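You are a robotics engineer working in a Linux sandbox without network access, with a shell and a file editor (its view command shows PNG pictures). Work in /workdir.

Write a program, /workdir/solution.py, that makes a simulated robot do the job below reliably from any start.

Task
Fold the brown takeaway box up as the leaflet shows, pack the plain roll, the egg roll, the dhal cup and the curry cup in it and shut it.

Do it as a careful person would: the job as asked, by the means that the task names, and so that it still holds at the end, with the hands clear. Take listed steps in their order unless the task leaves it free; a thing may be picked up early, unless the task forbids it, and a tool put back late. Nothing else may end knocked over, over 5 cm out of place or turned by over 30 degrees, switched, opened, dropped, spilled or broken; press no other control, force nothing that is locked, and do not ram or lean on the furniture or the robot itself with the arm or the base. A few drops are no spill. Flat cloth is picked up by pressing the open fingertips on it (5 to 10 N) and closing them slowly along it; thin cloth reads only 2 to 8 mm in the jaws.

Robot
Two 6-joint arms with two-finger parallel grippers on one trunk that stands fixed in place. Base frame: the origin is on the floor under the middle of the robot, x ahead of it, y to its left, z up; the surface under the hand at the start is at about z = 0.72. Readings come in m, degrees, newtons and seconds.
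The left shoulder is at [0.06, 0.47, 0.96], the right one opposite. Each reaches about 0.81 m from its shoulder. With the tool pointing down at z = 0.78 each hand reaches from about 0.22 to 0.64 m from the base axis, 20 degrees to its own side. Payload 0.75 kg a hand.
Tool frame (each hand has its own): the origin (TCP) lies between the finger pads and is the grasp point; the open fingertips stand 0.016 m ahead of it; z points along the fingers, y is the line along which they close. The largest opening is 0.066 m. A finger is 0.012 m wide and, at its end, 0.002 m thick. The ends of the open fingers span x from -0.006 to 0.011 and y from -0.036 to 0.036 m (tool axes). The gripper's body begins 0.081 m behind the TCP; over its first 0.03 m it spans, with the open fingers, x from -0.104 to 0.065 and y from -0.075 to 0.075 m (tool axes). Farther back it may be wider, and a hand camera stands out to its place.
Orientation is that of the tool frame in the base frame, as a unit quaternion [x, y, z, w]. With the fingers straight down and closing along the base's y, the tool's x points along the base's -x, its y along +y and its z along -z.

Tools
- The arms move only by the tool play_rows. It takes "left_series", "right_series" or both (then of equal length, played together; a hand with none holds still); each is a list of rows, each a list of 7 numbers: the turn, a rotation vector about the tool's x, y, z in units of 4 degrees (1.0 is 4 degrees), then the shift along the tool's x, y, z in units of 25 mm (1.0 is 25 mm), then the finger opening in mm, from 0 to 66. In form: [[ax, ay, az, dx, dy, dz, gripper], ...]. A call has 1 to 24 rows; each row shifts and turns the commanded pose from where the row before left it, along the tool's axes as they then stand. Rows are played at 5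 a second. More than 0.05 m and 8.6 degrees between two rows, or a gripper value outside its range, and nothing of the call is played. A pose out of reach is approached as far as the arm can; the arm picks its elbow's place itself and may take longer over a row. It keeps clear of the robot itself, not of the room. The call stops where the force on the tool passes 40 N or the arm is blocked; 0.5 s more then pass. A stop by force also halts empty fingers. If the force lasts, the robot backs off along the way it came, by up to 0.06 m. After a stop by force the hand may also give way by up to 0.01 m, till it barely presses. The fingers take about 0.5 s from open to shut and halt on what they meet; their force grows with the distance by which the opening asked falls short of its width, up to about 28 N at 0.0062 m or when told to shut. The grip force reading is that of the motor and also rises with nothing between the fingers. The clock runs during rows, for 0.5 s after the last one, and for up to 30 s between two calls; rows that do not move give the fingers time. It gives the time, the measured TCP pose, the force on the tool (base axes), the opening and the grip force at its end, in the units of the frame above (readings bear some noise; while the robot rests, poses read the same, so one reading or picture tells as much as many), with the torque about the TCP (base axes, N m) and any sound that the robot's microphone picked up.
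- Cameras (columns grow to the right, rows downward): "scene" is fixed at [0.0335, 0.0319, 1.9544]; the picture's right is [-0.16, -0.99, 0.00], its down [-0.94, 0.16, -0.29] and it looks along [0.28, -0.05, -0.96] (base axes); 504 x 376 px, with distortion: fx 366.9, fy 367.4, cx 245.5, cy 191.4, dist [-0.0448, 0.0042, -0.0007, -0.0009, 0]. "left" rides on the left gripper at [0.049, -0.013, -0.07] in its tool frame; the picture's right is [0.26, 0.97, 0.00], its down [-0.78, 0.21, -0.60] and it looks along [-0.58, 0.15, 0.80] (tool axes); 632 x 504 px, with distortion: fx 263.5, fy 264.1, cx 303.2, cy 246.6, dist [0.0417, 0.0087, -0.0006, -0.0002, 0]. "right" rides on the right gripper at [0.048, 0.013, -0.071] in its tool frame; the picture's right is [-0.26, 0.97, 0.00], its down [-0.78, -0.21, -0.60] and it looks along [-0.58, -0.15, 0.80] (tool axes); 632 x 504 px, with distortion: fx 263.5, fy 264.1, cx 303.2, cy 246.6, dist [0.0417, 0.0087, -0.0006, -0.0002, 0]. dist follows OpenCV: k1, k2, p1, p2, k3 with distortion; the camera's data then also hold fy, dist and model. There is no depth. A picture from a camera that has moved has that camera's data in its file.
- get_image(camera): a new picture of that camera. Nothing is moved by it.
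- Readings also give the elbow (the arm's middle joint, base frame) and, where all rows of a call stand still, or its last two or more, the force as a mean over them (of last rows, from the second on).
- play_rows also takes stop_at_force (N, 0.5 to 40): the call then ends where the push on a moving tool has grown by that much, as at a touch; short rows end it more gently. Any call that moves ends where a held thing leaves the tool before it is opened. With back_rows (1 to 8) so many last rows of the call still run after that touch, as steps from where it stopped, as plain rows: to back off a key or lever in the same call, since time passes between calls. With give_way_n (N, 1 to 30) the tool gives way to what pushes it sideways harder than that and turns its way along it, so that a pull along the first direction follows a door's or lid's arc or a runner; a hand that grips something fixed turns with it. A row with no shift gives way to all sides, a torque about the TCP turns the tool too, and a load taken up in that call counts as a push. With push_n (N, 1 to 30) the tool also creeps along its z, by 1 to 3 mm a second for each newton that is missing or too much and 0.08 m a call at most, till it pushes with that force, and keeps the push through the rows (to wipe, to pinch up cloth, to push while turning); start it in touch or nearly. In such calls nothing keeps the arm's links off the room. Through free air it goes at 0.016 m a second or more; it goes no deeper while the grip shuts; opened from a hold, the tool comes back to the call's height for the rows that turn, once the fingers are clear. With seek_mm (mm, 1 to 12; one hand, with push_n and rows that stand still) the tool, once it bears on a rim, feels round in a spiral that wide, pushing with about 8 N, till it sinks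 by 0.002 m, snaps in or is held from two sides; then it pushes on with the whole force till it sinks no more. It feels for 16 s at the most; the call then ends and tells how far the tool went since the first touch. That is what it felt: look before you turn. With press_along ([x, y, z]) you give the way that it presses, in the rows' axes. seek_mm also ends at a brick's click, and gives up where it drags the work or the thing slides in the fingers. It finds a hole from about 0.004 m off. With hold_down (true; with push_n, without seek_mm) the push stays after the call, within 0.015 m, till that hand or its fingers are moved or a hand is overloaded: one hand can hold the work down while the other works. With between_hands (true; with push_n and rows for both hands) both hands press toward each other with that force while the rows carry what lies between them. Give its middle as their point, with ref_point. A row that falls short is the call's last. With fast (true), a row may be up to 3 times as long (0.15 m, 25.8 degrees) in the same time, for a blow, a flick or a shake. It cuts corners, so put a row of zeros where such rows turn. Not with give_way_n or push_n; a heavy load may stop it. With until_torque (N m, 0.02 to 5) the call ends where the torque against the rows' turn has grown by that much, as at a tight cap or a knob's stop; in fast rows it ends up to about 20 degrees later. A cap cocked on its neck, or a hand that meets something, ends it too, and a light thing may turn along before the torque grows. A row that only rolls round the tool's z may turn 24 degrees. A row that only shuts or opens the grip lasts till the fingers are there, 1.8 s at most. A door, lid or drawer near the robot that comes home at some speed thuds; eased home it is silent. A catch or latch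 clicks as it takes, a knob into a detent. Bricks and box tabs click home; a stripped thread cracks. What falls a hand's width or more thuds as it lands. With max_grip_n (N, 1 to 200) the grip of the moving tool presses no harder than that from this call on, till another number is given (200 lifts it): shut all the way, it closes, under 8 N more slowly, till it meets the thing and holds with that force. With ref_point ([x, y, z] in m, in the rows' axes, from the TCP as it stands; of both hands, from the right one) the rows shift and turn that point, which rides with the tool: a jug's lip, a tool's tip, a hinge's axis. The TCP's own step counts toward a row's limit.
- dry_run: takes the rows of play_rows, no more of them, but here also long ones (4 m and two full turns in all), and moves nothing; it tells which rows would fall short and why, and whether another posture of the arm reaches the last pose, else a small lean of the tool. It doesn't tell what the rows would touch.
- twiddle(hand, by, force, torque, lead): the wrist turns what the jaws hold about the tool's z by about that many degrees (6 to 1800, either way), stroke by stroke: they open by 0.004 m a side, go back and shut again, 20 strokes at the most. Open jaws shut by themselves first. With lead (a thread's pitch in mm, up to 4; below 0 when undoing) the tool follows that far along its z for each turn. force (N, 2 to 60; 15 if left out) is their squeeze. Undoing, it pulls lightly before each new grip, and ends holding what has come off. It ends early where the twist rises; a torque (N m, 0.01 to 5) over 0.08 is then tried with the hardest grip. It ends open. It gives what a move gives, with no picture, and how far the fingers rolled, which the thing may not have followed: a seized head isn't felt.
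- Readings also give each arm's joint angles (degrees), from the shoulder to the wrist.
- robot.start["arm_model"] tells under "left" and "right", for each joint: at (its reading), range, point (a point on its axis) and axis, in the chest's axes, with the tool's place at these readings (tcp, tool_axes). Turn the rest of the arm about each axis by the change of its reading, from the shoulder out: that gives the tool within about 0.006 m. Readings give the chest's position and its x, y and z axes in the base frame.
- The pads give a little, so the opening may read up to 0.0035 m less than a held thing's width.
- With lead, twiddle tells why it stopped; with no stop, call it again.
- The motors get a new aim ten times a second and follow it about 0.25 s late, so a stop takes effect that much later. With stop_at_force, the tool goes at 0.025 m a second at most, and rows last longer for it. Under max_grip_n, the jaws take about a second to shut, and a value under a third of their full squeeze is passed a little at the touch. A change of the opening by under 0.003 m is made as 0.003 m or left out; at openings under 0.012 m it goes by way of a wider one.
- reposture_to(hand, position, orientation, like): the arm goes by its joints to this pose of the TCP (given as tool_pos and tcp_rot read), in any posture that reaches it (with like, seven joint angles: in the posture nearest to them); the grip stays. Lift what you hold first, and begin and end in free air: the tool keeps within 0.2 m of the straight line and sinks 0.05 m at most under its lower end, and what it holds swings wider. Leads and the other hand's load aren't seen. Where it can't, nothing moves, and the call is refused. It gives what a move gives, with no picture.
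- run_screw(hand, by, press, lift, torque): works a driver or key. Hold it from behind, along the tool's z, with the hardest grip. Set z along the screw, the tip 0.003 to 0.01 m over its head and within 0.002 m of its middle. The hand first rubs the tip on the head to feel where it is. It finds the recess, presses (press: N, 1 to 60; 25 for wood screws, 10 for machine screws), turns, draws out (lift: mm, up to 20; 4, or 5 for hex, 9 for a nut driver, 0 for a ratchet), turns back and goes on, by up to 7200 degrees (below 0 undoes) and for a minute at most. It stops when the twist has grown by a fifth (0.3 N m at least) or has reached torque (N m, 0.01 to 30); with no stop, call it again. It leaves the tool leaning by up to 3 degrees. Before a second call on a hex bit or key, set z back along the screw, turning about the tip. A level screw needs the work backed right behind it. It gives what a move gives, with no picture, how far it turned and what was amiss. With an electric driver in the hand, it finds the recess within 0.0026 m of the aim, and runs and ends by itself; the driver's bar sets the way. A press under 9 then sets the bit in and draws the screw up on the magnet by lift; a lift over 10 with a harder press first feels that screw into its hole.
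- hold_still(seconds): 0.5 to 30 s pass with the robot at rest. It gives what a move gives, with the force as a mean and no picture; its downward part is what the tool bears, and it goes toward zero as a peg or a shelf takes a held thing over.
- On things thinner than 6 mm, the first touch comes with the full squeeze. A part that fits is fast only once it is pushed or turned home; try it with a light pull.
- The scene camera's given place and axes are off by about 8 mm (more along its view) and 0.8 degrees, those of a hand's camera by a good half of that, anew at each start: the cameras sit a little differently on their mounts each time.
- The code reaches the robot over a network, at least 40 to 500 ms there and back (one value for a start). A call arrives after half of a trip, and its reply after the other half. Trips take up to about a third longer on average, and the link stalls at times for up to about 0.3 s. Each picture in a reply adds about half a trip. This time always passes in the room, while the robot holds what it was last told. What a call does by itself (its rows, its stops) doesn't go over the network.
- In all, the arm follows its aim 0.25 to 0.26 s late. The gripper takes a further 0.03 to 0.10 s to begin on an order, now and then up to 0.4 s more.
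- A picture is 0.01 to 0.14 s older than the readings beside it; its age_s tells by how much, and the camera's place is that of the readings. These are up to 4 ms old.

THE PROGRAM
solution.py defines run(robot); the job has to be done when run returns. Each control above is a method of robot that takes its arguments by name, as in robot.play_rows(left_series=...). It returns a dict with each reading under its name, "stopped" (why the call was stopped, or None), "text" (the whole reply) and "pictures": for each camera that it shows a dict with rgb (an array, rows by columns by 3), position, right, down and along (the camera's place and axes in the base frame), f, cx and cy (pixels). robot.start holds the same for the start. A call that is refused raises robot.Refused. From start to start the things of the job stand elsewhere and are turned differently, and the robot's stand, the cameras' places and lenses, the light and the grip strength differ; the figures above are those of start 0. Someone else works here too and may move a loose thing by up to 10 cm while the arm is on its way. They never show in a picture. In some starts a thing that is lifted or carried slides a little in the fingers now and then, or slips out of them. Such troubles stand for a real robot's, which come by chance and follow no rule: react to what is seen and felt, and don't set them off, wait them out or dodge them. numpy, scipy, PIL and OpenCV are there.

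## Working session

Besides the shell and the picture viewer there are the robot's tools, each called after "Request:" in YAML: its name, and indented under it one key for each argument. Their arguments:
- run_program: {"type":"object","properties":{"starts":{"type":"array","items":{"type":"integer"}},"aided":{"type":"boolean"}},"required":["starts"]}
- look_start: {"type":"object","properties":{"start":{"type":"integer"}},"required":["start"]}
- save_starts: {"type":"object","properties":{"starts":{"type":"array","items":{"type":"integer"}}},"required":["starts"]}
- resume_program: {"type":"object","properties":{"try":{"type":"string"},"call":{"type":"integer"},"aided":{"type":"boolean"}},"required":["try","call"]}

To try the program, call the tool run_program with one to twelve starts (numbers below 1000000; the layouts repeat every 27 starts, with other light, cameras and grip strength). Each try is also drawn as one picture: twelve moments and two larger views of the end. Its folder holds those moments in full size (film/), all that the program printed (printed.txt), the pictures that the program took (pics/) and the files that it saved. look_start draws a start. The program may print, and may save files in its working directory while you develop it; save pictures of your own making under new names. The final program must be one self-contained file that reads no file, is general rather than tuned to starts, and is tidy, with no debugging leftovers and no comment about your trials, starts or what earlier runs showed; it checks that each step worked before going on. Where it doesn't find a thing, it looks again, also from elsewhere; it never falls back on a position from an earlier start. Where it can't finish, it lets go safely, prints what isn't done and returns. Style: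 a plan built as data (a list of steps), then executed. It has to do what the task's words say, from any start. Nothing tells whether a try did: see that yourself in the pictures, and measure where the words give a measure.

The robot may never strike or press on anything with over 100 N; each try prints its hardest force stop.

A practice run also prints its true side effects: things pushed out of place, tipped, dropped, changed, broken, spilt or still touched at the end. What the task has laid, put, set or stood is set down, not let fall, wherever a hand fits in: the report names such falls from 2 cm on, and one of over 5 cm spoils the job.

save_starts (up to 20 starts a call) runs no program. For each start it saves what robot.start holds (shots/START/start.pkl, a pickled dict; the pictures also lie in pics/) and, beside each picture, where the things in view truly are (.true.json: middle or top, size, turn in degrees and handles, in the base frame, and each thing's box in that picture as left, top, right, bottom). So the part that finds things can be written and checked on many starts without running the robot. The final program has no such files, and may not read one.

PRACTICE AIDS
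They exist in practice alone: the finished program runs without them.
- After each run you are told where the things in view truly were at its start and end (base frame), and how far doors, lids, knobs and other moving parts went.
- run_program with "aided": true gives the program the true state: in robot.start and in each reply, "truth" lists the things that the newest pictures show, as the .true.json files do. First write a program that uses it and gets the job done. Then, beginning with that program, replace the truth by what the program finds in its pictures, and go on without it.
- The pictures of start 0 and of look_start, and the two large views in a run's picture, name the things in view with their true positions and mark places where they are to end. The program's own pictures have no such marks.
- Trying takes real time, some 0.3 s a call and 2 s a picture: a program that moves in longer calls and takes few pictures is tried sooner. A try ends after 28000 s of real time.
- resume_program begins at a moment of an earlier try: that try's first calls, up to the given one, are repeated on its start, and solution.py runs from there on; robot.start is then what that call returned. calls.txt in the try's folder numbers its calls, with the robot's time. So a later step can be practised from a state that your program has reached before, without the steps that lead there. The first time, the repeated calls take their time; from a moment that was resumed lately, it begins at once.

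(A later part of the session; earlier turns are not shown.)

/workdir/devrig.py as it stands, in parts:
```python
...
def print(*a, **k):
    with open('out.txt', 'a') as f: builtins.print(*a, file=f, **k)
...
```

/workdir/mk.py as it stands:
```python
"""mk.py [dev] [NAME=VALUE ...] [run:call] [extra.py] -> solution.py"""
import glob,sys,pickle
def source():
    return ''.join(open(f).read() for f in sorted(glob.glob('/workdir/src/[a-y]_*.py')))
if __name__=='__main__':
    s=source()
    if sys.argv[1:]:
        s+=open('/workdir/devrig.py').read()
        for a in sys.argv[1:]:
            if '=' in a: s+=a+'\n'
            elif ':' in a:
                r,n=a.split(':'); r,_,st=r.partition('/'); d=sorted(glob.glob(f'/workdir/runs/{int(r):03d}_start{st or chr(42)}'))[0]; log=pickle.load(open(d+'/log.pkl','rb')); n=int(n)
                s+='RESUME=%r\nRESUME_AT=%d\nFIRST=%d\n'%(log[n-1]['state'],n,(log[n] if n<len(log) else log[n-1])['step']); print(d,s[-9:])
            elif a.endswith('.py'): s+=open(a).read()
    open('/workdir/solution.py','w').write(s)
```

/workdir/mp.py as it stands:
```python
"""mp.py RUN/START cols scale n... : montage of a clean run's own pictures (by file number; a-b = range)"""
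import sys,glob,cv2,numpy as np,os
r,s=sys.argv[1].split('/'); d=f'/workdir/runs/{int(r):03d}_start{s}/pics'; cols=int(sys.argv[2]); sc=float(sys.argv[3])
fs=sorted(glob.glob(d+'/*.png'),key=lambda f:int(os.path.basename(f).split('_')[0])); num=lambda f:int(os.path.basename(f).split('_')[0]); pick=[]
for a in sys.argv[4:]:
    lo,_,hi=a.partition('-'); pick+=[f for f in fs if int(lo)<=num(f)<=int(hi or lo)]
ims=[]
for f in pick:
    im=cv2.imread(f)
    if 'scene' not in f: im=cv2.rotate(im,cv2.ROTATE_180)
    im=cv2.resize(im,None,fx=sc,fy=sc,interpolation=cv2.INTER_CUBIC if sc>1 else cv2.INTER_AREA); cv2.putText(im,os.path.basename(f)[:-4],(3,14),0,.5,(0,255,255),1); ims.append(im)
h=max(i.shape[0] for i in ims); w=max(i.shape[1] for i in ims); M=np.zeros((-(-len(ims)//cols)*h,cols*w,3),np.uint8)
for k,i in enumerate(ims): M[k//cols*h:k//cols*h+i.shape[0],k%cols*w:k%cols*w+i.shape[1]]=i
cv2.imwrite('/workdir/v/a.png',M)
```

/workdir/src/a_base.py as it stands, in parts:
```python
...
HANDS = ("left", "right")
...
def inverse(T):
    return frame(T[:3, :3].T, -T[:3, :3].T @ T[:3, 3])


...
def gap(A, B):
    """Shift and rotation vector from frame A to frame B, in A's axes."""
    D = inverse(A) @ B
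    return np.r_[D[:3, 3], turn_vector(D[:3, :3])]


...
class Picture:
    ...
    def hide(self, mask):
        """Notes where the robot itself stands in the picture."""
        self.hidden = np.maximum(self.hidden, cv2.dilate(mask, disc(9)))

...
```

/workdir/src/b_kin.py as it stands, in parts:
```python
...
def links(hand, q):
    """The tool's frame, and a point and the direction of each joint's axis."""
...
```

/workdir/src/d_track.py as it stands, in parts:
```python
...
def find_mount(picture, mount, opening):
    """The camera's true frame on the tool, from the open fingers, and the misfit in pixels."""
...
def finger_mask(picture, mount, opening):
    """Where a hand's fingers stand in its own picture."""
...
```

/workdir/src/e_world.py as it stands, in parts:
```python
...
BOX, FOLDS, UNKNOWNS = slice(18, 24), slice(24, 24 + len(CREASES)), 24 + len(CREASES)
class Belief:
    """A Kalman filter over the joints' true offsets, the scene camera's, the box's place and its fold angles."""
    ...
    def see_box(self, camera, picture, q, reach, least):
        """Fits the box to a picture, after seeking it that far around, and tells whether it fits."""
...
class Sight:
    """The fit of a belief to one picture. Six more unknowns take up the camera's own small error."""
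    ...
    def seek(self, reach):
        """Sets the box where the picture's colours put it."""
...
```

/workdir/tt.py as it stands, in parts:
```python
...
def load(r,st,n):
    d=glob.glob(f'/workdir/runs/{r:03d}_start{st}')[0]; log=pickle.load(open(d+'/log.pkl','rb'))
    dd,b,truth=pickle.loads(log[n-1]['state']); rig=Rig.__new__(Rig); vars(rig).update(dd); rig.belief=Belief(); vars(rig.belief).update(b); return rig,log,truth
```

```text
truly, parts that move: brown takeaway box left side turns from 90 (shut) to 0 (open) degrees: 0 at the start, 0 to 137.8 on the way, 88.9 at the end; brown takeaway box left front ear turns from 90 (shut) to 0 (open) degrees: -0 at the start, -6.6 to 147.9 on the way, 89.6 at the end; brown takeaway box front wall turns from 90 (shut) to 0 (open) degrees: -0 at the start, -0 to 90.6 on the way, 89.5 at the end; brown takeaway box left back ear turns from 90 (shut) to 0 (open) degrees: 0 at the start, -6.6 to 142.5 on the way, 84.2 at the end; brown takeaway box wall top turns from 90 (shut) to 0 (open) degrees: -0 at the start, -0 to 98.4 on the way, 82.4 at the end; brown takeaway box back wall turns from 90 (shut) to 0 (open) degrees: -0 at the start, -2 to 82.3 on the way, 34.5 at the end; brown takeaway box inner wall turns from 90 (shut) to 0 (open) degrees: -0 at the start, -0 to 108.7 on the way, 96.8 at the end; brown takeaway box right side turns from 90 (shut) to 0 (open) degrees: 0 at the start, 0 to 139.1 on the way, 88.9 at the end

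start 64: the program ran to its end; ended at 1555 s after 685 calls; force stops 1, the hardest at 40 N; side effects: none; picture: runs/081_start64/film.png
truly, at the start (base frame, m): brown takeaway box middle [0.478, 0.18, 0.721], turned -1.0 degrees; plain roll middle [0.592, -0.109, 0.733], turned -108.0 degrees; brown takeaway box inside top [0.478, 0.181, 0.723], turned -1.0 degrees; egg roll middle [0.435, -0.122, 0.733], turned -167.0 degrees; dhal cup middle [0.343, -0.017, 0.734], turned 160.0 degrees; curry cup middle [0.347, -0.115, 0.734], turned 23.0 degrees; brown takeaway box left side middle [0.355, 0.182, 0.721], turned to 0.0 degrees (shut 90.0, open 0.0); brown takeaway box left back ear middle [0.357, 0.289, 0.721], turned to 0.0 degrees (shut 90.0, open 0.0); brown takeaway box left front ear middle [0.353, 0.074, 0.721], turned to -0.0 degrees (shut 90.0, open 0.0); brown takeaway box back wall middle [0.48, 0.288, 0.721], turned to -0.0 degrees (shut 90.0, open 0.0); brown takeaway box inner wall middle [0.475, 0.012, 0.721], turned to -0.0 degrees (shut 90.0, open 0.0); brown takeaway box front wall middle [0.476, 0.071, 0.721], turned to -0.0 degrees (shut 90.0, open 0.0); brown takeaway box wall top middle [0.475, 0.041, 0.721], turned to -0.0 degrees (shut 90.0, open 0.0); folded orange t-shirt middle [0.519, -0.372, 0.749], turned -89.0 degrees; brown takeaway box left lid wing middle [0.369, 0.396, 0.721], turned to 0.0 degrees (shut 90.0, open 0.0); folded orange t-shirt middle [0.526, -0.369, 0.729], turned -91.0 degrees
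truly, at the end (base frame, m): yellow day tag middle [0.252, 0.643, 0.748], turned -90.0 degrees; blue tub lid middle [0.445, 0.66, 0.736], turned 0.0 degrees; peg holder middle [0.252, 0.685, 0.729], turned -90.0 degrees; folded orange t-shirt middle [0.519, -0.372, 0.749], turned -89.0 degrees; folded orange t-shirt middle [0.526, -0.369, 0.729], turned -91.0 degrees; long divider middle [0.321, 0.91, 0.743], turned -90.0 degrees; short divider middle [0.285, 0.91, 0.743], turned -90.0 degrees; short divider middle [0.249, 0.91, 0.743], turned -90.0 degrees; divider rack middle [0.285, 0.91, 0.729], turned -90.0 degrees; brown takeaway box back wall middle [0.416, 0.243, 0.748], turned to 87.8 degrees (shut 90.0, open 0.0)
truly, parts that move: brown takeaway box left side turns from 90 (shut) to 0 (open) degrees: 0 at the start, 0 to 139.3 on the way, 89.7 at the end; brown takeaway box left back ear turns from 90 (shut) to 0 (open) degrees: 0 at the start, -9.7 to 146.8 on the way, 89.8 at the end; brown takeaway box left front ear turns from 90 (shut) to 0 (open) degrees: -0 at the start, -9.7 to 150 on the way, 89.6 at the end; brown takeaway box back wall turns from 90 (shut) to 0 (open) degrees: -0 at the start, -2 to 90.5 on the way, 87.8 at the end; brown takeaway box inner wall turns from 90 (shut) to 0 (open) degrees: -0 at the start, -0 to 108.7 on the way, 97.2 at the end; brown takeaway box front wall turns from 90 (shut) to 0 (open) degrees: -0 at the start, -0 to 90.6 on the way, 89.5 at the end; brown takeaway box wall top turns from 90 (shut) to 0 (open) degrees: -0 at the start, -0 to 98.3 on the way, 81.9 at the end; brown takeaway box left lid wing turns from 90 (shut) to 0 (open) degrees: 0 at the start, 0 to 161.4 on the way, 94.3 at the end

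start 65: the program ran to its end; ended at 1586 s after 637 calls; force stops 1, the hardest at 45 N; side effects: none; picture: runs/081_start65/film.png
truly, at the start (base frame, m): brown takeaway box middle [0.502, 0.264, 0.721], turned 13.0 degrees; plain roll middle [0.555, -0.011, 0.733], turned -93.0 degrees; brown takeaway box inside top [0.502, 0.266, 0.723], turned 13.0 degrees; egg roll middle [0.418, 0.017, 0.733], turned -95.0 degrees; dhal cup middle [0.302, -0.086, 0.734], turned -118.0 degrees; curry cup middle [0.387, -0.078, 0.734], turned 125.0 degrees; brown takeaway box left side middle [0.382, 0.237, 0.721], turned to 0.0 degrees (shut 90.0, open 0.0); brown takeaway box left back ear middle [0.359, 0.342, 0.721], turned to 0.0 degrees (shut 90.0, open 0.0); brown takeaway box left front ear middle [0.406, 0.132, 0.721], turned to -0.0 degrees (shut 90.0, open 0.0); brown takeaway box back wall middle [0.479, 0.37, 0.721], turned to -0.0 degrees (shut 90.0, open 0.0); brown takeaway box front wall middle [0.526, 0.159, 0.721], turned to -0.0 degrees (shut 90.0, open 0.0); brown takeaway box wall top middle [0.533, 0.13, 0.721], turned to -0.0 degrees (shut 90.0, open 0.0); brown takeaway box left lid wing middle [0.345, 0.449, 0.721], turned to 0.0 degrees (shut 90.0, open 0.0); brown takeaway box inner wall middle [0.539, 0.101, 0.721], turned to -0.0 degrees (shut 90.0, open 0.0); brown takeaway box lid middle [0.456, 0.47, 0.721], turned to 0.0 degrees (shut 90.0, open 0.0); brown takeaway box right side middle [0.623, 0.291, 0.721], turned to 0.0 degrees (shut 90.0, open 0.0)
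truly, at the end (base frame, m): brown takeaway box middle [0.412, 0.16, 0.721], turned -1.0 degrees; plain roll middle [0.464, 0.167, 0.736], turned -1.0 degrees; brown takeaway box inside top [0.412, 0.161, 0.723], turned -1.0 degrees; egg roll middle [0.36, 0.169, 0.736], turned -1.0 degrees; dhal cup middle [0.415, 0.132, 0.737], turned 122.0 degrees; curry cup middle [0.414, 0.194, 0.737], turned -10.0 degrees; brown takeaway box lid flap middle [0.416, 0.415, 0.856], turned to 53.3 degrees (shut 90.0, open 0.0); brown takeaway box left lid wing middle [0.325, 0.343, 0.812], turned to 96.4 degrees (shut 90.0, open 0.0); blue tub lid middle [0.395, 0.71, 0.736], turned 0.0 degrees; brown takeaway box lid middle [0.415, 0.35, 0.793], turned to -0.9 degrees (shut 90.0, open 0.0); brown takeaway box right lid wing middle [0.505, 0.34, 0.812], turned to 95.4 degrees (shut 90.0, open 0.0); folded orange t-shirt middle [0.469, -0.322, 0.749], turned -89.0 degrees; folded orange t-shirt middle [0.476, -0.319, 0.729], turned -91.0 degrees; brown takeaway box back wall middle [0.413, 0.263, 0.736], turned to 33.9 degrees (shut 90.0, open 0.0); brown takeaway box left back ear middle [0.345, 0.24, 0.749], turned to 88.0 degrees (shut 90.0, open 0.0); brown takeaway box right back ear middle [0.481, 0.237, 0.749], turned to 90.3 degrees (shut 90.0, open 0.0)
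truly, parts that move: brown takeaway box left side turns from 90 (shut) to 0 (open) degrees: 0 at the start, 0 to 143.4 on the way, 88.8 at the end; brown takeaway box left back ear turns from 90 (shut) to 0 (open) degrees: 0 at the start, -20 to 149.9 on the way, 88 at the end; brown takeaway box left front ear turns from 90 (shut) to 0 (open) degrees: -0 at the start, -20.1 to 148.7 on the way, 89.6 at the end; brown takeaway box back wall turns from 90 (shut) to 0 (open) degrees: -0 at the start, -2 to 83.3 on the way, 33.9 at the end; brown takeaway box front wall turns from 90 (shut) to 0 (open) degrees: -0 at the start, -0 to 90.6 on the way, 89.5 at the end; brown takeaway box wall top turns from 90 (shut) to 0 (open) degrees: -0 at the start, -0 to 98.3 on the way, 81.7 at the end; brown takeaway box left lid wing turns from 90 (shut) to 0 (open) degrees: 0 at the start, 0 to 163.4 on the way, 96.4 at the end; brown takeaway box inner wall turns from 90 (shut) to 0 (open) degrees: -0 at the start, -0 to 109.5 on the way, 97.4 at the end

start 66: the program ran to its end; ended at 1659 s after 719 calls; force stops 0; side effects: none; picture: runs/081_start66/film.png
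truly, at the start (base frame, m): brown takeaway box middle [0.384, 0.166, 0.721], turned -10.0 degrees; plain roll middle [0.425, -0.055, 0.734], turned 85.0 degrees; brown takeaway box inside top [0.384, 0.168, 0.723], turned -10.0 degrees; egg roll middle [0.567, -0.107, 0.733], turned 73.0 degrees; dhal cup middle [0.344, -0.146, 0.734], turned -123.0 degrees; curry cup middle [0.453, -0.131, 0.734], turned 146.0 degrees; brown takeaway box left side middle [0.263, 0.188, 0.721], turned to -0.0 degrees (shut 90.0, open 0.0); folded orange t-shirt middle [0.469, -0.372, 0.749], turned -89.0 degrees; brown takeaway box front wall middle [0.365, 0.059, 0.721], turned to -0.0 degrees (shut 90.0, open 0.0); brown takeaway box left front ear middle [0.244, 0.082, 0.722], turned to -0.0 degrees (shut 90.0, open 0.0); brown takeaway box wall top middle [0.359, 0.03, 0.721], turned to -0.0 degrees (shut 90.0, open 0.0); folded orange t-shirt middle [0.476, -0.369, 0.729], turned -91.0 degrees; brown takeaway box inner wall middle [0.354, 0.001, 0.721], turned to -0.0 degrees (shut 90.0, open 0.0); brown takeaway box back wall middle [0.403, 0.273, 0.721], turned to -0.0 degrees (shut 90.0, open 0.0); brown takeaway box left back ear middle [0.282, 0.294, 0.721], turned to 0.0 degrees (shut 90.0, open 0.0); brown takeaway box right side middle [0.505, 0.144, 0.721], turned to 0.0 degrees (shut 90.0, open 0.0)
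truly, at the end (base frame, m): blue tub lid middle [0.395, 0.66, 0.736], turned 0.0 degrees; peg holder middle [0.202, 0.685, 0.729], turned -90.0 degrees; folded orange t-shirt middle [0.469, -0.372, 0.749], turned -89.0 degrees; folded orange t-shirt middle [0.476, -0.369, 0.729], turned -91.0 degrees; brown takeaway box back wall middle [0.408, 0.242, 0.748], turned to 87.8 degrees (shut 90.0, open 0.0)
truly, parts that move: brown takeaway box left side turns from 90 (shut) to 0 (open) degrees: -0 at the start, -0 to 143.5 on the way, 89.7 at the end; brown takeaway box front wall turns from 90 (shut) to 0 (open) degrees: -0 at the start, -0 to 90.6 on the way, 89.5 at the end; brown takeaway box left front ear turns from 90 (shut) to 0 (open) degrees: -0 at the start, -20.1 to 151.3 on the way, 89.6 at the end; brown takeaway box wall top turns from 90 (shut) to 0 (open) degrees: -0 at the start, -0 to 98.3 on the way, 82.2 at the end; brown takeaway box inner wall turns from 90 (shut) to 0 (open) degrees: -0 at the start, -0 to 109.2 on the way, 97 at the end; brown takeaway box back wall turns from 90 (shut) to 0 (open) degrees: -0 at the start, -2 to 90.5 on the way, 87.8 at the end; brown takeaway box left back ear turns from 90 (shut) to 0 (open) degrees: 0 at the start, -20.1 to 149.4 on the way, 89.8 at the end; brown takeaway box right side turns from 90 (shut) to 0 (open) degrees: 0 at the start, 0 to 137.8 on the way, 89.7 at the end

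start 67: the program ran to its end; ended at 1624 s after 703 calls; force stops 0; side effects: none; picture: runs/081_start67/film.png
truly, at the start (base frame, m): brown takeaway box middle [0.49, 0.261, 0.721], turned -5.0 degrees; plain roll middle [0.568, 0.014, 0.733], turned -95.0 degrees; brown takeaway box inside top [0.49, 0.262, 0.723], turned -5.0 degrees; egg roll middle [0.619, -0.105, 0.733], turned -90.0 degrees; dhal cup middle [0.407, 0.043, 0.734], turned 21.0 degrees; curry cup middle [0.463, -0.063, 0.734], turned 141.0 degrees; brown takeaway box left side middle [0.367, 0.271, 0.721], turned to 0.0 degrees (shut 90.0, open 0.0); brown takeaway box left front ear middle [0.358, 0.164, 0.721], turned to -0.0 degrees (shut 90.0, open 0.0); brown takeaway box left back ear middle [0.377, 0.379, 0.721], turned to 0.0 degrees (shut 90.0, open 0.0); brown takeaway box front wall middle [0.48, 0.153, 0.721], turned to -0.0 degrees (shut 90.0, open 0.0); brown takeaway box back wall middle [0.499, 0.368, 0.721], turned to -0.0 degrees (shut 90.0, open 0.0); brown takeaway box inner wall middle [0.475, 0.094, 0.721], turned to -0.0 degrees (shut 90.0, open 0.0); brown takeaway box wall top middle [0.478, 0.123, 0.721], turned to -0.0 degrees (shut 90.0, open 0.0); brown takeaway box right side middle [0.612, 0.25, 0.721], turned to 0.0 degrees (shut 90.0, open 0.0); brown takeaway box left lid wing middle [0.397, 0.484, 0.721], turned to 0.0 degrees (shut 90.0, open 0.0); brown takeaway box lid middle [0.508, 0.471, 0.721], turned to 0.0 degrees (shut 90.0, open 0.0)
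truly, at the end (base frame, m): yellow day tag middle [0.302, 0.693, 0.748], turned -90.0 degrees; peg holder middle [0.302, 0.735, 0.729], turned -90.0 degrees; blue tub lid middle [0.495, 0.711, 0.736], turned 0.0 degrees; folded orange t-shirt middle [0.569, -0.322, 0.749], turned -89.0 degrees; folded orange t-shirt middle [0.576, -0.319, 0.729], turned -91.0 degrees; brown takeaway box back wall middle [0.466, 0.241, 0.748], turned to 87.8 degrees (shut 90.0, open 0.0)
truly, parts that move: brown takeaway box left side turns from 90 (shut) to 0 (open) degrees: 0 at the start, 0 to 143.7 on the way, 89.7 at the end; brown takeaway box left front ear turns from 90 (shut) to 0 (open) degrees: -0 at the start, -20.8 to 151.7 on the way, 89.6 at the end; brown takeaway box left back ear turns from 90 (shut) to 0 (open) degrees: 0 at the start, -20.8 to 148.9 on the way, 89.8 at the end; brown takeaway box front wall turns from 90 (shut) to 0 (open) degrees: -0 at the start, -0 to 90.6 on the way, 89.5 at the end; brown takeaway box back wall turns from 90 (shut) to 0 (open) degrees: -0 at the start, -2 to 90.5 on the way, 87.8 at the end; brown takeaway box inner wall turns from 90 (shut) to 0 (open) degrees: -0 at the start, -0 to 110.3 on the way, 97 at the end; brown takeaway box wall top turns from 90 (shut) to 0 (open) degrees: -0 at the start, -0 to 97.4 on the way, 82.2 at the end; brown takeaway box right side turns from 90 (shut) to 0 (open) degrees: 0 at the start, 0 to 139.1 on the way, 88.8 at the end

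start 68: the program ran to its end; ended at 1578 s after 695 calls; force stops 0; side effects: none; picture: runs/081_start68/film.png
truly, at the start (base frame, m): brown takeaway box middle [0.381, 0.247, 0.721], turned -22.0 degrees; plain roll middle [0.51, 0.014, 0.733], turned -91.0 degrees; brown takeaway box inside top [0.382, 0.248, 0.723], turned -22.0 degrees; egg roll middle [0.435, -0.065, 0.733], turned 97.0 degrees; dhal cup middle [0.319, -0.058, 0.734], turned 134.0 degrees; curry cup middle [0.628, -0.082, 0.734], turned -84.0 degrees; brown takeaway box front wall middle [0.34, 0.146, 0.721], turned to -0.0 degrees (shut 90.0, open 0.0); brown takeaway box right side middle [0.495, 0.2, 0.721], turned to 0.0 degrees (shut 90.0, open 0.0); brown takeaway box wall top middle [0.328, 0.119, 0.721], turned to -0.0 degrees (shut 90.0, open 0.0); brown takeaway box back wall middle [0.422, 0.347, 0.721], turned to -0.0 degrees (shut 90.0, open 0.0); brown takeaway box right front ear middle [0.454, 0.1, 0.721], turned to -0.0 degrees (shut 90.0, open 0.0); brown takeaway box left side middle [0.267, 0.294, 0.721], turned to 0.0 degrees (shut 90.0, open 0.0); brown takeaway box inner wall middle [0.317, 0.092, 0.721], turned to -0.0 degrees (shut 90.0, open 0.0); brown takeaway box left front ear middle [0.226, 0.194, 0.721], turned to -0.0 degrees (shut 90.0, open 0.0); brown takeaway box right back ear middle [0.536, 0.299, 0.721], turned to 0.0 degrees (shut 90.0, open 0.0); brown takeaway box left back ear middle [0.308, 0.393, 0.721], turned to 0.0 degrees (shut 90.0, open 0.0)
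truly, at the end (base frame, m): blue tub lid middle [0.395, 0.71, 0.736], turned 0.0 degrees; peg holder middle [0.202, 0.735, 0.729], turned -90.0 degrees; folded orange t-shirt middle [0.469, -0.322, 0.749], turned -89.0 degrees; folded orange t-shirt middle [0.476, -0.319, 0.729], turned -91.0 degrees; brown takeaway box back wall middle [0.426, 0.243, 0.748], turned to 87.8 degrees (shut 90.0, open 0.0)
truly, parts that move: brown takeaway box front wall turns from 90 (shut) to 0 (open) degrees: -0 at the start, -0 to 90.6 on the way, 89.5 at the end; brown takeaway box right side turns from 90 (shut) to 0 (open) degrees: 0 at the start, 0 to 138.2 on the way, 88.9 at the end; brown takeaway box wall top turns from 90 (shut) to 0 (open) degrees: -0 at the start, -0 to 98.4 on the way, 82.6 at the end; brown takeaway box back wall turns from 90 (shut) to 0 (open) degrees: -0 at the start, -2 to 90.5 on the way, 87.8 at the end; brown takeaway box right front ear turns from 90 (shut) to 0 (open) degrees: -0 at the start, -6.6 to 143.3 on the way, 89.6 at the end; brown takeaway box left side turns from 90 (shut) to 0 (open) degrees: 0 at the start, 0 to 144.7 on the way, 89.7 at the end; brown takeaway box inner wall turns from 90 (shut) to 0 (open) degrees: -0 at the start, -0 to 108.4 on the way, 96.5 at the end; brown takeaway box left front ear turns from 90 (shut) to 0 (open) degrees: -0 at the start, -23.6 to 152.9 on the way, 89.6 at the end

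start 69: the program ran to its end; ended at 1584 s after 682 calls; force stops 0; side effects: order box lid is still touched; picture: runs/081_start69/film.png
truly, at the start (base frame, m): brown takeaway box middle [0.38, 0.24, 0.721], turned 11.0 degrees; plain roll middle [0.536, 0.005, 0.733], turned -106.0 degrees; brown takeaway box inside top [0.38, 0.241, 0.723], turned 11.0 degrees; egg roll middle [0.453, -0.104, 0.733], turned -84.0 degrees; dhal cup middle [0.329, -0.025, 0.734], turned 146.0 degrees; curry cup middle [0.429, -0.027, 0.734], turned 96.0 degrees; brown takeaway box back wall middle [0.361, 0.346, 0.721], turned to -0.0 degrees (shut 90.0, open 0.0); brown takeaway box left side middle [0.259, 0.217, 0.721], turned to 0.0 degrees (shut 90.0, open 0.0); brown takeaway box right side middle [0.502, 0.262, 0.721], turned to 0.0 degrees (shut 90.0, open 0.0); brown takeaway box left back ear middle [0.24, 0.323, 0.721], turned to 0.0 degrees (shut 90.0, open 0.0); brown takeaway box right back ear middle [0.482, 0.368, 0.721], turned to 0.0 degrees (shut 90.0, open 0.0); brown takeaway box front wall middle [0.4, 0.133, 0.721], turned to -0.0 degrees (shut 90.0, open 0.0); brown takeaway box inner wall middle [0.411, 0.075, 0.721], turned to -0.0 degrees (shut 90.0, open 0.0); brown takeaway box lid middle [0.342, 0.447, 0.721], turned to -0.0 degrees (shut 90.0, open 0.0); brown takeaway box wall top middle [0.406, 0.104, 0.721], turned to -0.0 degrees (shut 90.0, open 0.0); folded orange t-shirt middle [0.469, -0.322, 0.749], turned -89.0 degrees
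truly, at the end (base frame, m): brown takeaway box middle [0.447, 0.142, 0.721], turned -6.0 degrees; plain roll middle [0.501, 0.121, 0.736], turned -5.0 degrees; brown takeaway box inside top [0.447, 0.144, 0.723], turned -6.0 degrees; egg roll middle [0.39, 0.132, 0.736], turned -7.0 degrees; dhal cup middle [0.443, 0.115, 0.737], turned 25.0 degrees; curry cup middle [0.447, 0.18, 0.737], turned -44.0 degrees; brown takeaway box lid middle [0.452, 0.194, 0.832], turned to 56.7 degrees (shut 90.0, open 0.0); brown takeaway box back wall middle [0.456, 0.232, 0.747], turned to 70.7 degrees (shut 90.0, open 0.0); brown takeaway box left back ear middle [0.38, 0.21, 0.748], turned to 126.1 degrees (shut 90.0, open 0.0); brown takeaway box left lid wing middle [0.362, 0.185, 0.823], turned to 99.5 degrees (shut 90.0, open 0.0); brown takeaway box right back ear middle [0.526, 0.195, 0.748], turned to 127.2 degrees (shut 90.0, open 0.0); brown takeaway box wall top middle [0.44, 0.064, 0.775], turned to 84.5 degrees (shut 90.0, open 0.0); brown takeaway box right lid wing middle [0.539, 0.168, 0.823], turned to 98.7 degrees (shut 90.0, open 0.0); brown takeaway box front wall middle [0.439, 0.061, 0.748], turned to 89.5 degrees (shut 90.0, open 0.0); brown takeaway box inner wall middle [0.44, 0.068, 0.749], turned to 94.7 degrees (shut 90.0, open 0.0); brown takeaway box lid flap middle [0.446, 0.127, 0.898], turned to 39.9 degrees (shut 90.0, open 0.0)
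truly, parts that move: brown takeaway box back wall turns from 90 (shut) to 0 (open) degrees: -0 at the start, -2 to 90.5 on the way, 70.7 at the end; brown takeaway box left side turns from 90 (shut) to 0 (open) degrees: 0 at the start, 0 to 138.6 on the way, 89.2 at the end; brown takeaway box right side turns from 90 (shut) to 0 (open) degrees: 0 at the start, 0 to 140.5 on the way, 89.1 at the end; brown takeaway box left back ear turns from 90 (shut) to 0 (open) degrees: 0 at the start, -8.1 to 144.4 on the way, 126.1 at the end; brown takeaway box right back ear turns from 90 (shut) to 0 (open) degrees: 0 at the start, -12.2 to 152.3 on the way, 127.2 at the end; brown takeaway box front wall turns from 90 (shut) to 0 (open) degrees: -0 at the start, -0.1 to 90.6 on the way, 89.5 at the end; brown takeaway box inner wall turns from 90 (shut) to 0 (open) degrees: -0 at the start, -0 to 108.6 on the way, 94.7 at the end; brown takeaway box lid turns from 90 (shut) to 0 (open) degrees: -0 at the start, -0.9 to 87.8 on the way, 56.7 at the end
```

```bash
cd /workdir
for s in 51 55 56 59 61 63 64 65 66 67 68 69; do echo "-- $s"; grep -nE "^[a-z].*: |^!!|^== end|^The box|^Not done|Traceback" runs/081_start$s/out.txt | cut -c1-170; done; python3 sm.py 81/59 s0 | grep LOOK
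```

```text
-- 51
664:pack the curry cup: a move was stopped: stopped in row 7 (left hand): the held thing left the tool; the commanded pose is now the measured one
732:shut the lid: the lid has sprung open
770:!! <run_path>.Trouble: the lid has sprung open
771:== end (after #730, 2733s) RS=89 LS=90 RFE=90 LFE=90 RBE=90 LBE=87 FW=90 WT=83 IW=96 BW=87 lid=52 RLW=88 LLW=94 LF=37
-- 55
735:The box is folded, packed and shut.
737:== end (after #693, 2677s) RS=89 LS=90 RFE=90 LFE=90 RBE=90 LBE=90 FW=90 WT=82 IW=97 BW=88 lid=95 RLW=96 LLW=96 LF=85
-- 56
702:The box is folded, packed and shut.
704:== end (after #661, 2631s) RS=90 LS=90 RFE=90 LFE=90 RBE=90 LBE=90 FW=90 WT=81 IW=98 BW=88 lid=95 RLW=93 LLW=96 LF=85
-- 59
17:look over the table: the box does not show as it should
36:!! <run_path>.Trouble: the box does not show as it should
37:== end (after #34, 114s) RS=0 LS=0 RFE=-0 LFE=-0 RBE=nan LBE=0 FW=-0 WT=-0 IW=-0 BW=-0 lid=0 RLW=nan LLW=0 LF=0
-- 61
530:fold the lid flap up: the box does not show as it should
540:!! <run_path>.Trouble: the box does not show as it should
541:== end (after #506, 1960s) RS=89 LS=89 RFE=90 LFE=90 RBE=90 LBE=85 FW=90 WT=81 IW=98 BW=-0 lid=-0 RLW=97 LLW=97 LF=-0
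-- 63
644:pack the plain roll: the plain roll does not lie in its place
698:!! <run_path>.Trouble: the plain roll does not lie in its place
699:== end (after #660, 2635s) RS=89 LS=89 RFE=90 LFE=90 RBE=91 LBE=84 FW=90 WT=82 IW=97 BW=34 lid=-0 RLW=96 LLW=98 LF=55
-- 64
726:The box is folded, packed and shut.
728:== end (after #685, 2499s) RS=89 LS=90 RFE=90 LFE=90 RBE=90 LBE=90 FW=90 WT=82 IW=97 BW=88 lid=95 RLW=92 LLW=94 LF=85
-- 65
672:shut the lid: the box does not show as it should
682:!! <run_path>.Trouble: the right hand does not reach there
683:== end (after #637, 2488s) RS=89 LS=89 RFE=90 LFE=90 RBE=90 LBE=88 FW=90 WT=82 IW=97 BW=34 lid=-1 RLW=95 LLW=96 LF=53
-- 66
760:The box is folded, packed and shut.
762:== end (after #719, 2638s) RS=90 LS=90 RFE=90 LFE=90 RBE=90 LBE=90 FW=90 WT=82 IW=97 BW=88 lid=95 RLW=92 LLW=95 LF=85
-- 67
745:The box is folded, packed and shut.
747:== end (after #703, 2548s) RS=89 LS=90 RFE=90 LFE=90 RBE=90 LBE=90 FW=90 WT=82 IW=97 BW=88 lid=95 RLW=92 LLW=95 LF=85
-- 68
735:The box is folded, packed and shut.
737:== end (after #695, 2446s) RS=89 LS=90 RFE=90 LFE=90 RBE=90 LBE=90 FW=90 WT=83 IW=96 BW=88 lid=95 RLW=91 LLW=92 LF=85
-- 69
701:shut the lid: the lid has sprung open
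727:!! <run_path>.Trouble: the box does not show as it should
728:== end (after #682, 2551s) RS=89 LS=89 RFE=90 LFE=90 RBE=127 LBE=126 FW=90 WT=84 IW=95 BW=71 lid=57 RLW=99 LLW=99 LF=40
#5 LOOK s m1.00 at 542,318,-7 err 16,-13,0.3
#8 LOOK r m0.98 at 538,321,-7 err 12,-10,0.1
#10 LOOK r m0.96 at 536,326,-7 err 10,-5,-0.3
#12 LOOK r m0.99 at 536,329,-7 err 10,-2,-0.4
#16 LOOK l m0.11 BAD at 538,328,-8 err 12,-3,-0.5
#16 LOOK l m0.12 BAD at 537,328,-7 err 11,-3,-0.5
#20 LOOK s m1.00 at 539,327,-8 err 13,-4,-0.6
#23 LOOK s m1.00 at 541,326,-8 err 15,-5,-0.7
#26 LOOK r m0.97 at 541,326,-8 err 15,-5,-0.6
#28 LOOK r m0.95 at 541,327,-8 err 15,-4,-0.7
#30 LOOK r m0.99 at 541,327,-8 err 15,-4,-0.8
#34 LOOK l m0.13 BAD at 542,327,-8 err 16,-4,-0.8
#34 LOOK l m0.12 BAD at 542,327,-8 err 16,-4,-0.8
```

```bash
cd /workdir && cat tt.py && python3 ov.py 2 1.2 81/59:16 81/59:16:1 && cat > a_.py <<'EOF'
from tt import *
rig,log,tr=load(81,59,16)
for h in HANDS:
    e=[e for e in log if e.get('cam')==h][0]; P=Picture(e['pic']); nom=inverse(links(h,e['q'])[0])@P.pose
    m,f=find_mount(P,nom,0.066); print(h,f,gap(nom,m)[:3]*1000,np.degrees(gap(nom,m)[3:]), 'used',gap(nom,rig.belief.mounts[h])[:3]*1000,np.degrees(gap(nom,rig.belief.mounts[h])[3:]))
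EOF
python3 a_.py
```

```text
import mk,numpy as np,pickle,glob
g={}; exec(mk.source(),g); globals().update(g)
def load(r,st,n):
    d=glob.glob(f'/workdir/runs/{r:03d}_start{st}')[0]; log=pickle.load(open(d+'/log.pkl','rb'))
    dd,b,truth=pickle.loads(log[n-1]['state']); rig=Rig.__new__(Rig); vars(rig).update(dd); rig.belief=Belief(); vars(rig.belief).update(b); return rig,log,truth
81/59:16 m0.11 260
81/59:16:1 m0.12 257
left 0.16680100859044444 [ 3.18054425  2.25441363 -2.227069  ] [-0.12118135  0.25346579  0.10320422] used [ 3.17884251  2.27691833 -2.36516863] [-0.12120066  0.24186167  0.06060991]
right 0.5254494024295484 [-2.15375785 -4.93032857  4.6179786 ] [ 0.03577487  0.0852169  -0.27754829] used [-2.14751225 -5.11660898  4.72072704] [-0.0208237   0.12125465 -0.19350148]
```

View /workdir/v/a.png

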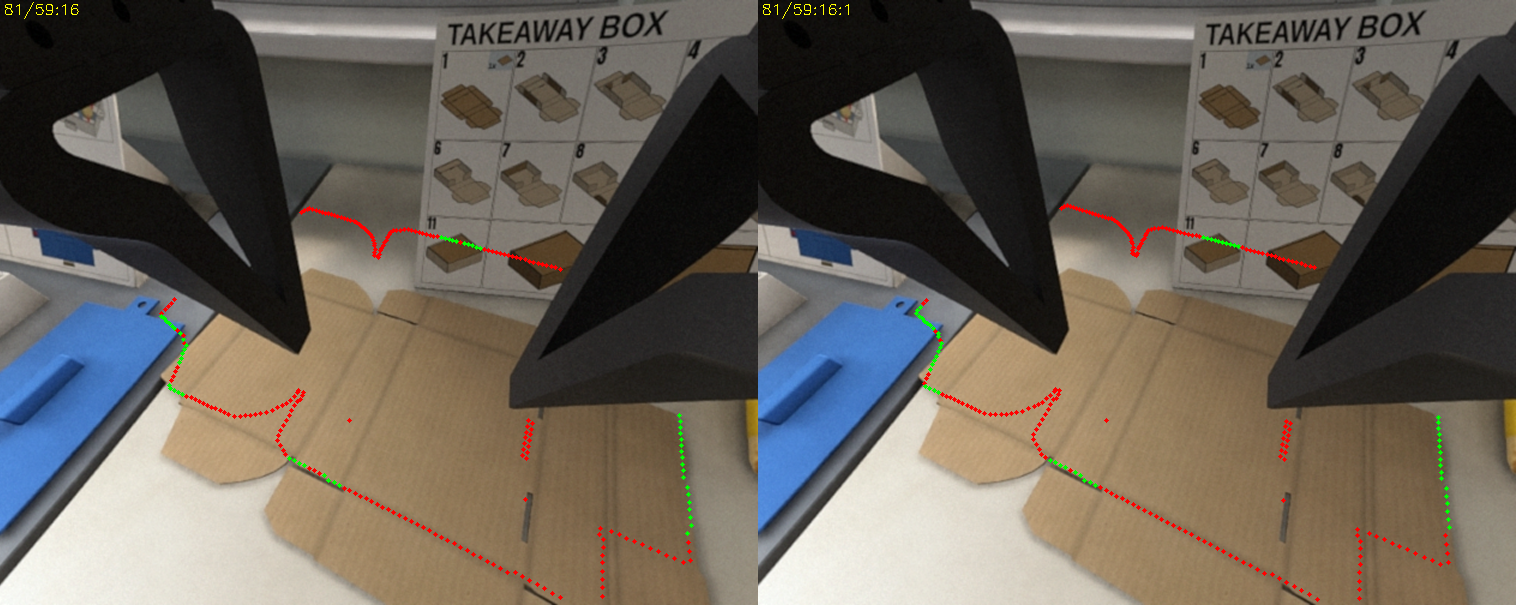

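```bash
cd /workdir && cat > a_.py <<'EOF'
from tt import *
import copy
rig,log,tr=load(81,59,16); e=log[15]
for reach in (0.05,0.08,0.12,0.2):
    w=Belief(); vars(w).update(copy.deepcopy(e['fits'][0][0])); p=Picture(e['pic']); p.hide(finger_mask(p,w.mounts['left'],0.066))
    s=Sight(w,'left',p,e['q']); s.seek(reach); print(reach,s.x[BOX][[0,1,5]].round(3),w.x[BOX][[0,1,5]].round(3),end=' ')
    print(w.see_box('left',p,e['q'],reach,0.55),np.degrees(w.x[:6]).round(1))
import os
for d in sorted(glob.glob('runs/081*')+glob.glob('runs/079*')):
    log=pickle.load(open(d+'/log.pkl','rb')); b=pickle.loads(log[-1]['state'])[1]; print(d[5:],np.degrees(b['x'][:6]).round(1),np.degrees(b['x'][6:12]).round(1))
EOF
python3 a_.py; python3 sm.py 81/61 s17-20 | cut -c1-170 | tail -75
```

```text
0.05 [ 0.594  0.321 -0.189] [ 0.536  0.329 -0.129] False [0. 0. 0. 0. 0. 0.]
0.08 [0.455 0.235 0.398] [ 0.536  0.329 -0.129] False [0. 0. 0. 0. 0. 0.]
0.12 [0.423 0.2   0.281] [ 0.536  0.329 -0.129] True [-1.1  0.3 -0.   2.5 -1.1 -2.9]
0.2 [0.34  0.124 0.359] [ 0.536  0.329 -0.129] False [0. 0. 0. 0. 0. 0.]
079_start27 [-0.  -0.  -0.3  0.8  1.  -2.2] [ 0.5 -0.5  0.9 -1.3 -1.2 -0.4]
079_start29 [-1.5 -0.  -0.1  3.8  0.5  2.9] [ 1.4 -0.  -0.  -3.5 -2.2 -0.8]
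079_start32 [-0.8 -0.  -0.1  1.6 -0.4 -2.8] [-1.2 -0.5 -0.2  2.5  1.9  1.3]
079_start34 [ 0.6 -0.6  1.  -0.1 -0.   2.3] [ 0.1 -0.1 -0.1  0.9 -2.2 -1.8]
079_start37 [ 1.  -0.4  0.3 -3.1 -0.2  1.3] [-1.1 -0.7  0.2  2.3  0.3  0.3]
079_start40 [ 0.1 -0.6  0.5  0.7 -0.1  3.6] [-1.5 -0.9 -0.2  4.5  0.2 -0.6]
079_start42 [-1.  -0.3  0.2  1.4  0.1 -1.1] [-0.1 -0.5  0.4 -0.1  0.4  2.9]
079_start44 [ 0.7 -0.5  0.3 -3.4 -1.9  2.5] [ 0.1 -0.3  0.1 -2.3  0.1  0.6]
079_start45 [ 0.  -0.3  0.2 -2.8 -1.8  0.4] [ 0.8  0.1  0.1 -5.3  0.6 -1.9]
079_start47 [ 0.2 -0.4  0.4 -1.7 -0.2 -0.8] [-1.9 -0.3  0.2  2.7  3.2 -1.3]
079_start49 [-0.  -0.3  0.3  0.5  1.5  1.4] [ 0.8  0.2 -0.9 -1.1  0.9 -0.5]
079_start50 [ 1.3 -0.3  0.1 -2.3  2.5  1.2] [ 1.1  0.1  0.  -2.4 -0.9  0.8]
081_start51 [-0.1 -0.4  0.6 -0.1  0.4  0.3] [ 1.2  0.2 -0.1 -3.  -0.6  1.3]
081_start55 [-1.6 -0.5  0.9  4.3 -0.3 -0.1] [ 0.8 -0.  -0.3 -2.2  0.4  3.6]
081_start56 [-1.6 -0.3  0.1  3.8  0.4  3.2] [ 1.6 -0.2  0.6 -3.4 -2.6 -0.7]
081_start59 [0. 0. 0. 0. 0. 0.] [-2.   0.5 -1.4  2.6  2.1  1.2]
081_start61 [ 0.8 -0.5  0.6  0.1  0.3  2.3] [ 0.2 -0.3  0.3  1.1 -2.4 -2. ]
081_start63 [ 0.3 -0.3 -0.1 -1.5 -0.1  1.4] [-1.  -1.   0.7  2.5  1.2 -1.3]
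081_start64 [ 0.7 -0.5  0.5 -3.2 -0.5  1. ] [-1.  -1.1  0.9  2.   0.4  0.6]
081_start65 [ 0.4 -0.5  0.7 -0.1 -1.1  2. ] [-1.5 -1.1  1.   4.6 -1.1 -1.9]
081_start66 [ 0.3 -0.4  0.4 -1.7 -1.3  0.5] [-0.4 -1.   0.6  1.  -1.1 -2.6]
081_start67 [ 0.3 -0.7  0.8  0.5 -0.3  3.7] [-1.4 -0.3 -0.8  4.6 -0.2 -0.7]
081_start68 [-0.1 -0.6  0.8  0.2  2.3  0.2] [ 1.3  0.  -0.5 -2.   1.7  1.6]
081_start69 [-0.5 -0.2  0.2  1.1  0.  -0.2] [-0.2  0.4 -0.7  0.8  0.8  2.3]
#444 LOOK l m0.73 at 440,343,1 err -1,7,0.5 LLW=8(8)?
#444 LOOK l m0.73 at 439,343,2 err -2,7,0.6 LLW=5(8)
#445 travel l -114,223,92 e3,-2,-1 F1,0,2 w65.8/0 |
#446 travel l -114,223,76 e1,-1,0 F1,0,2 w65.8/0 |
#447 LOOK l m0.70 at 439,343,2 err -2,7,0.6
#448 touch_down<land l -112,223,9 e1,-1,0 F-1,-1,3 w59.8/0 |
#449 touch_down<land l -114,225,0 e1,-1,0 F0,-1,16 w59.8/0 |
#450 work<stroke l -109,225,1 e2,-1,0 F-6,1,20 w51.1/7 |
#451 work<stroke l -109,225,1 e2,-1,0 F-6,3,25 w51.1/7 |
#452 work<stroke l -94,227,21 e7,2,-2 F-13,-2,21 w40.6/13 | box=446,336,0 LLW=65
#453 work<stroke l -113,228,15 e3,3,1 F4,0,10 w64.8/0 | box=443,336,-1 LLW=32
#454 leave<stroke l -116,228,62 e1,3,0 F5,1,-3 w65.8/0 |
#455 LOOK l m0.78 BAD at 443,344,0 err 0,8,1.2 LLW=32(32)
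#456 travel l -54,76,221 e-1,10,-1 F-5,1,-2 w65.8/0 |
#457 travel l -53,38,236 e0,2,0 F-6,2,-3 w65.8/0 |
#458 LOOK l m0.70 at 441,342,0 err -2,6,1.0 LLW=28(32)?
#458 LOOK l m0.78 at 441,342,-0 err -2,6,0.9 LLW=33(32)
#459 travel l -116,225,92 e1,0,-1 F2,0,3 w65.8/0 |
#460 travel l -116,225,76 e0,0,0 F2,0,3 w65.8/0 |
#461 LOOK l m0.73 at 441,342,-0 err -2,6,0.9
#462 touch_down<land l -111,225,9 e0,0,0 F-1,0,3 w53.9/0 |
#463 touch_down<land l -110,225,2 e1,0,1 F-2,2,19 w53.2/0 |
#464 work<stroke l -99,225,2 e9,0,1 F0,2,16 w30.4/6 | LLW=51
#465 work<stroke l -98,225,2 e6,-1,0 F-5,2,19 w27.6/3 | LLW=57
#466 work<stroke l -91,224,13 e8,-1,0 F-13,-1,19 w23.4/0 | LLW=105
#467 work<stroke l -112,226,12 e7,0,1 F8,1,3 w66.1/0 | box=446,336,-1 LLW=54
#468 leave<stroke l -116,226,63 e3,1,1 F4,1,-3 w66.1/0 | box=444,336,-1
#469 LOOK l m0.72 BAD at 443,344,-0 err -1,8,0.9 LLW=54(54)
#470 travel l -55,53,228 e-2,6,0 F-6,1,-2 w66.1/0 |
#471 travel l -55,33,236 e0,2,0 F-6,2,-2 w66.1/0 |
#472 LOOK l m0.72 at 442,343,-0 err -2,7,0.7 RBE=96(90) LLW=44(54)?
#472 LOOK l m0.76 at 442,343,-0 err -2,7,0.8 RBE=96(90) LLW=55(54)
#473 travel l -116,222,92 e1,-3,-1 F2,1,1 w66.1/0 |
#474 travel l -115,223,77 e1,-1,0 F2,0,2 w66.1/0 |
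#475 LOOK l m0.76 at 442,343,-0 err -2,7,0.8
#476 touch_down<land l -103,223,11 e1,-1,0 F-4,-1,3 w39.9/0 |
#477 touch_down<land l -104,226,2 e3,0,0 F3,-2,15 w38.1/3 |
#478 work<draw l -90,226,5 e-1,1,2 F-9,-3,21 w4.9/5 | box=441,337,-1 LLW=121
#479 draw |
#480 work<draw l -101,226,3 e1,1,1 F5,1,-1 w29.4/0 | box=443,337,-1 LLW=70
#481 leave<draw l -104,225,97 e-2,0,0 F0,0,-4 w29.4/0 |
#482 fold_flap l -104,226,98 e-2,1,1 F-1,1,-3 w66.1/0 |
#483 LOOK l m0.67 BAD at 440,343,-0 err -3,6,0.9 RBE=96(90) LLW=70(70)
#484 travel l -54,70,222 e-2,7,0 F-5,0,-2 w66.1/0 |
#485 travel l -56,36,236 e0,2,0 F-6,2,-2 w66.1/0 |
#486 LOOK l m0.74 at 441,343,-0 err -2,6,0.8 RBE=98(90) LLW=68(70)?
#486 LOOK l m0.68 BAD at 441,343,-0 err -2,6,0.9 RBE=98(90) LLW=70(70)
#487 travel l -114,224,91 e3,-1,-2 F2,0,2 w66.1/0 |
#488 travel l -114,224,75 e1,0,0 F1,1,3 w66.1/0 |
#489 LOOK l m0.73 at 441,344,-0 err -2,7,0.9 LLW=70(70)
#490 touch_down<land l -81,222,11 e1,-1,0 F-4,-1,3 w60.9/0 |
#491 touch_down<land l -84,227,2 e0,1,0 F2,-1,16 w61.2/0 |
#492 work<draw l -62,227,7 e-2,1,0 F-11,-2,25 w10.9/0 | box=440,337,-1 LLW=163
#493 draw |
#494 work<draw l -78,226,3 e-2,1,1 F4,1,-3 w43.4/0 | box=443,337,-1 LLW=97
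#495 leave<draw l -78,227,98 e-2,2,1 F-2,0,-4 w43.4/0 |
#496 fold_flap l -77,227,98 e-1,2,2 F0,0,-4 w66.1/0 |
#497 LOOK l m0.85 at 441,326,0 err -2,-11,1.1 RBE=98(90) LLW=97(97)
== 20 fold the lid flap up (after #497, 1940s)
#498 travel l -4,315,75 e-1,1,0 F1,0,2 w66.1/0 |
#499 LOOK l m0.48 BAD at 441,323,0 err -2,-14,1.1 RBE=98(90)
#499 LOOK l m0.48 BAD at 441,323,0 err -2,-14,1.1 RBE=98(90)
fold the lid flap up: the box does not show as it should
#500 let_go<recover l -4,316,75 e-1,1,-1 F0,0,3 w66.1/0 |
#501 let_go<recover l -5,316,136 e-3,1,0 F0,-1,-4 w66.1/0 |
#502 let_go<recover r -118,-901,259 e-4,1,0 F0,0,1 w65.5/0 |
#503 travel<park l -114,258,260 e-1,1,0 F4,3,2 w66.1/0 |
#504 LOOK s m0.92 at 444,343,-1 err 1,6,0.4 RBE=98(90)
== 20 fold the lid flap up (after #504, 1955s)
#505 travel l 2,311,73 e0,0,-1 F0,0,2 w66.1/0 |
#506 LOOK l m0.42 BAD at 444,343,-0 err 1,6,0.5 RBE=98(90)
#506 LOOK l m0.42 BAD at 444,343,-0 err 1,6,0.5 RBE=98(90)
!! <run_path>.Trouble: the box does not show as it should
== end (after #506, 1960s) RS=89 LS=89 RFE=90 LFE=90 RBE=90 LBE=85 FW=90 WT=81 IW=98 BW=-0 lid=-0 RLW=97 LLW=97 LF=-0
```

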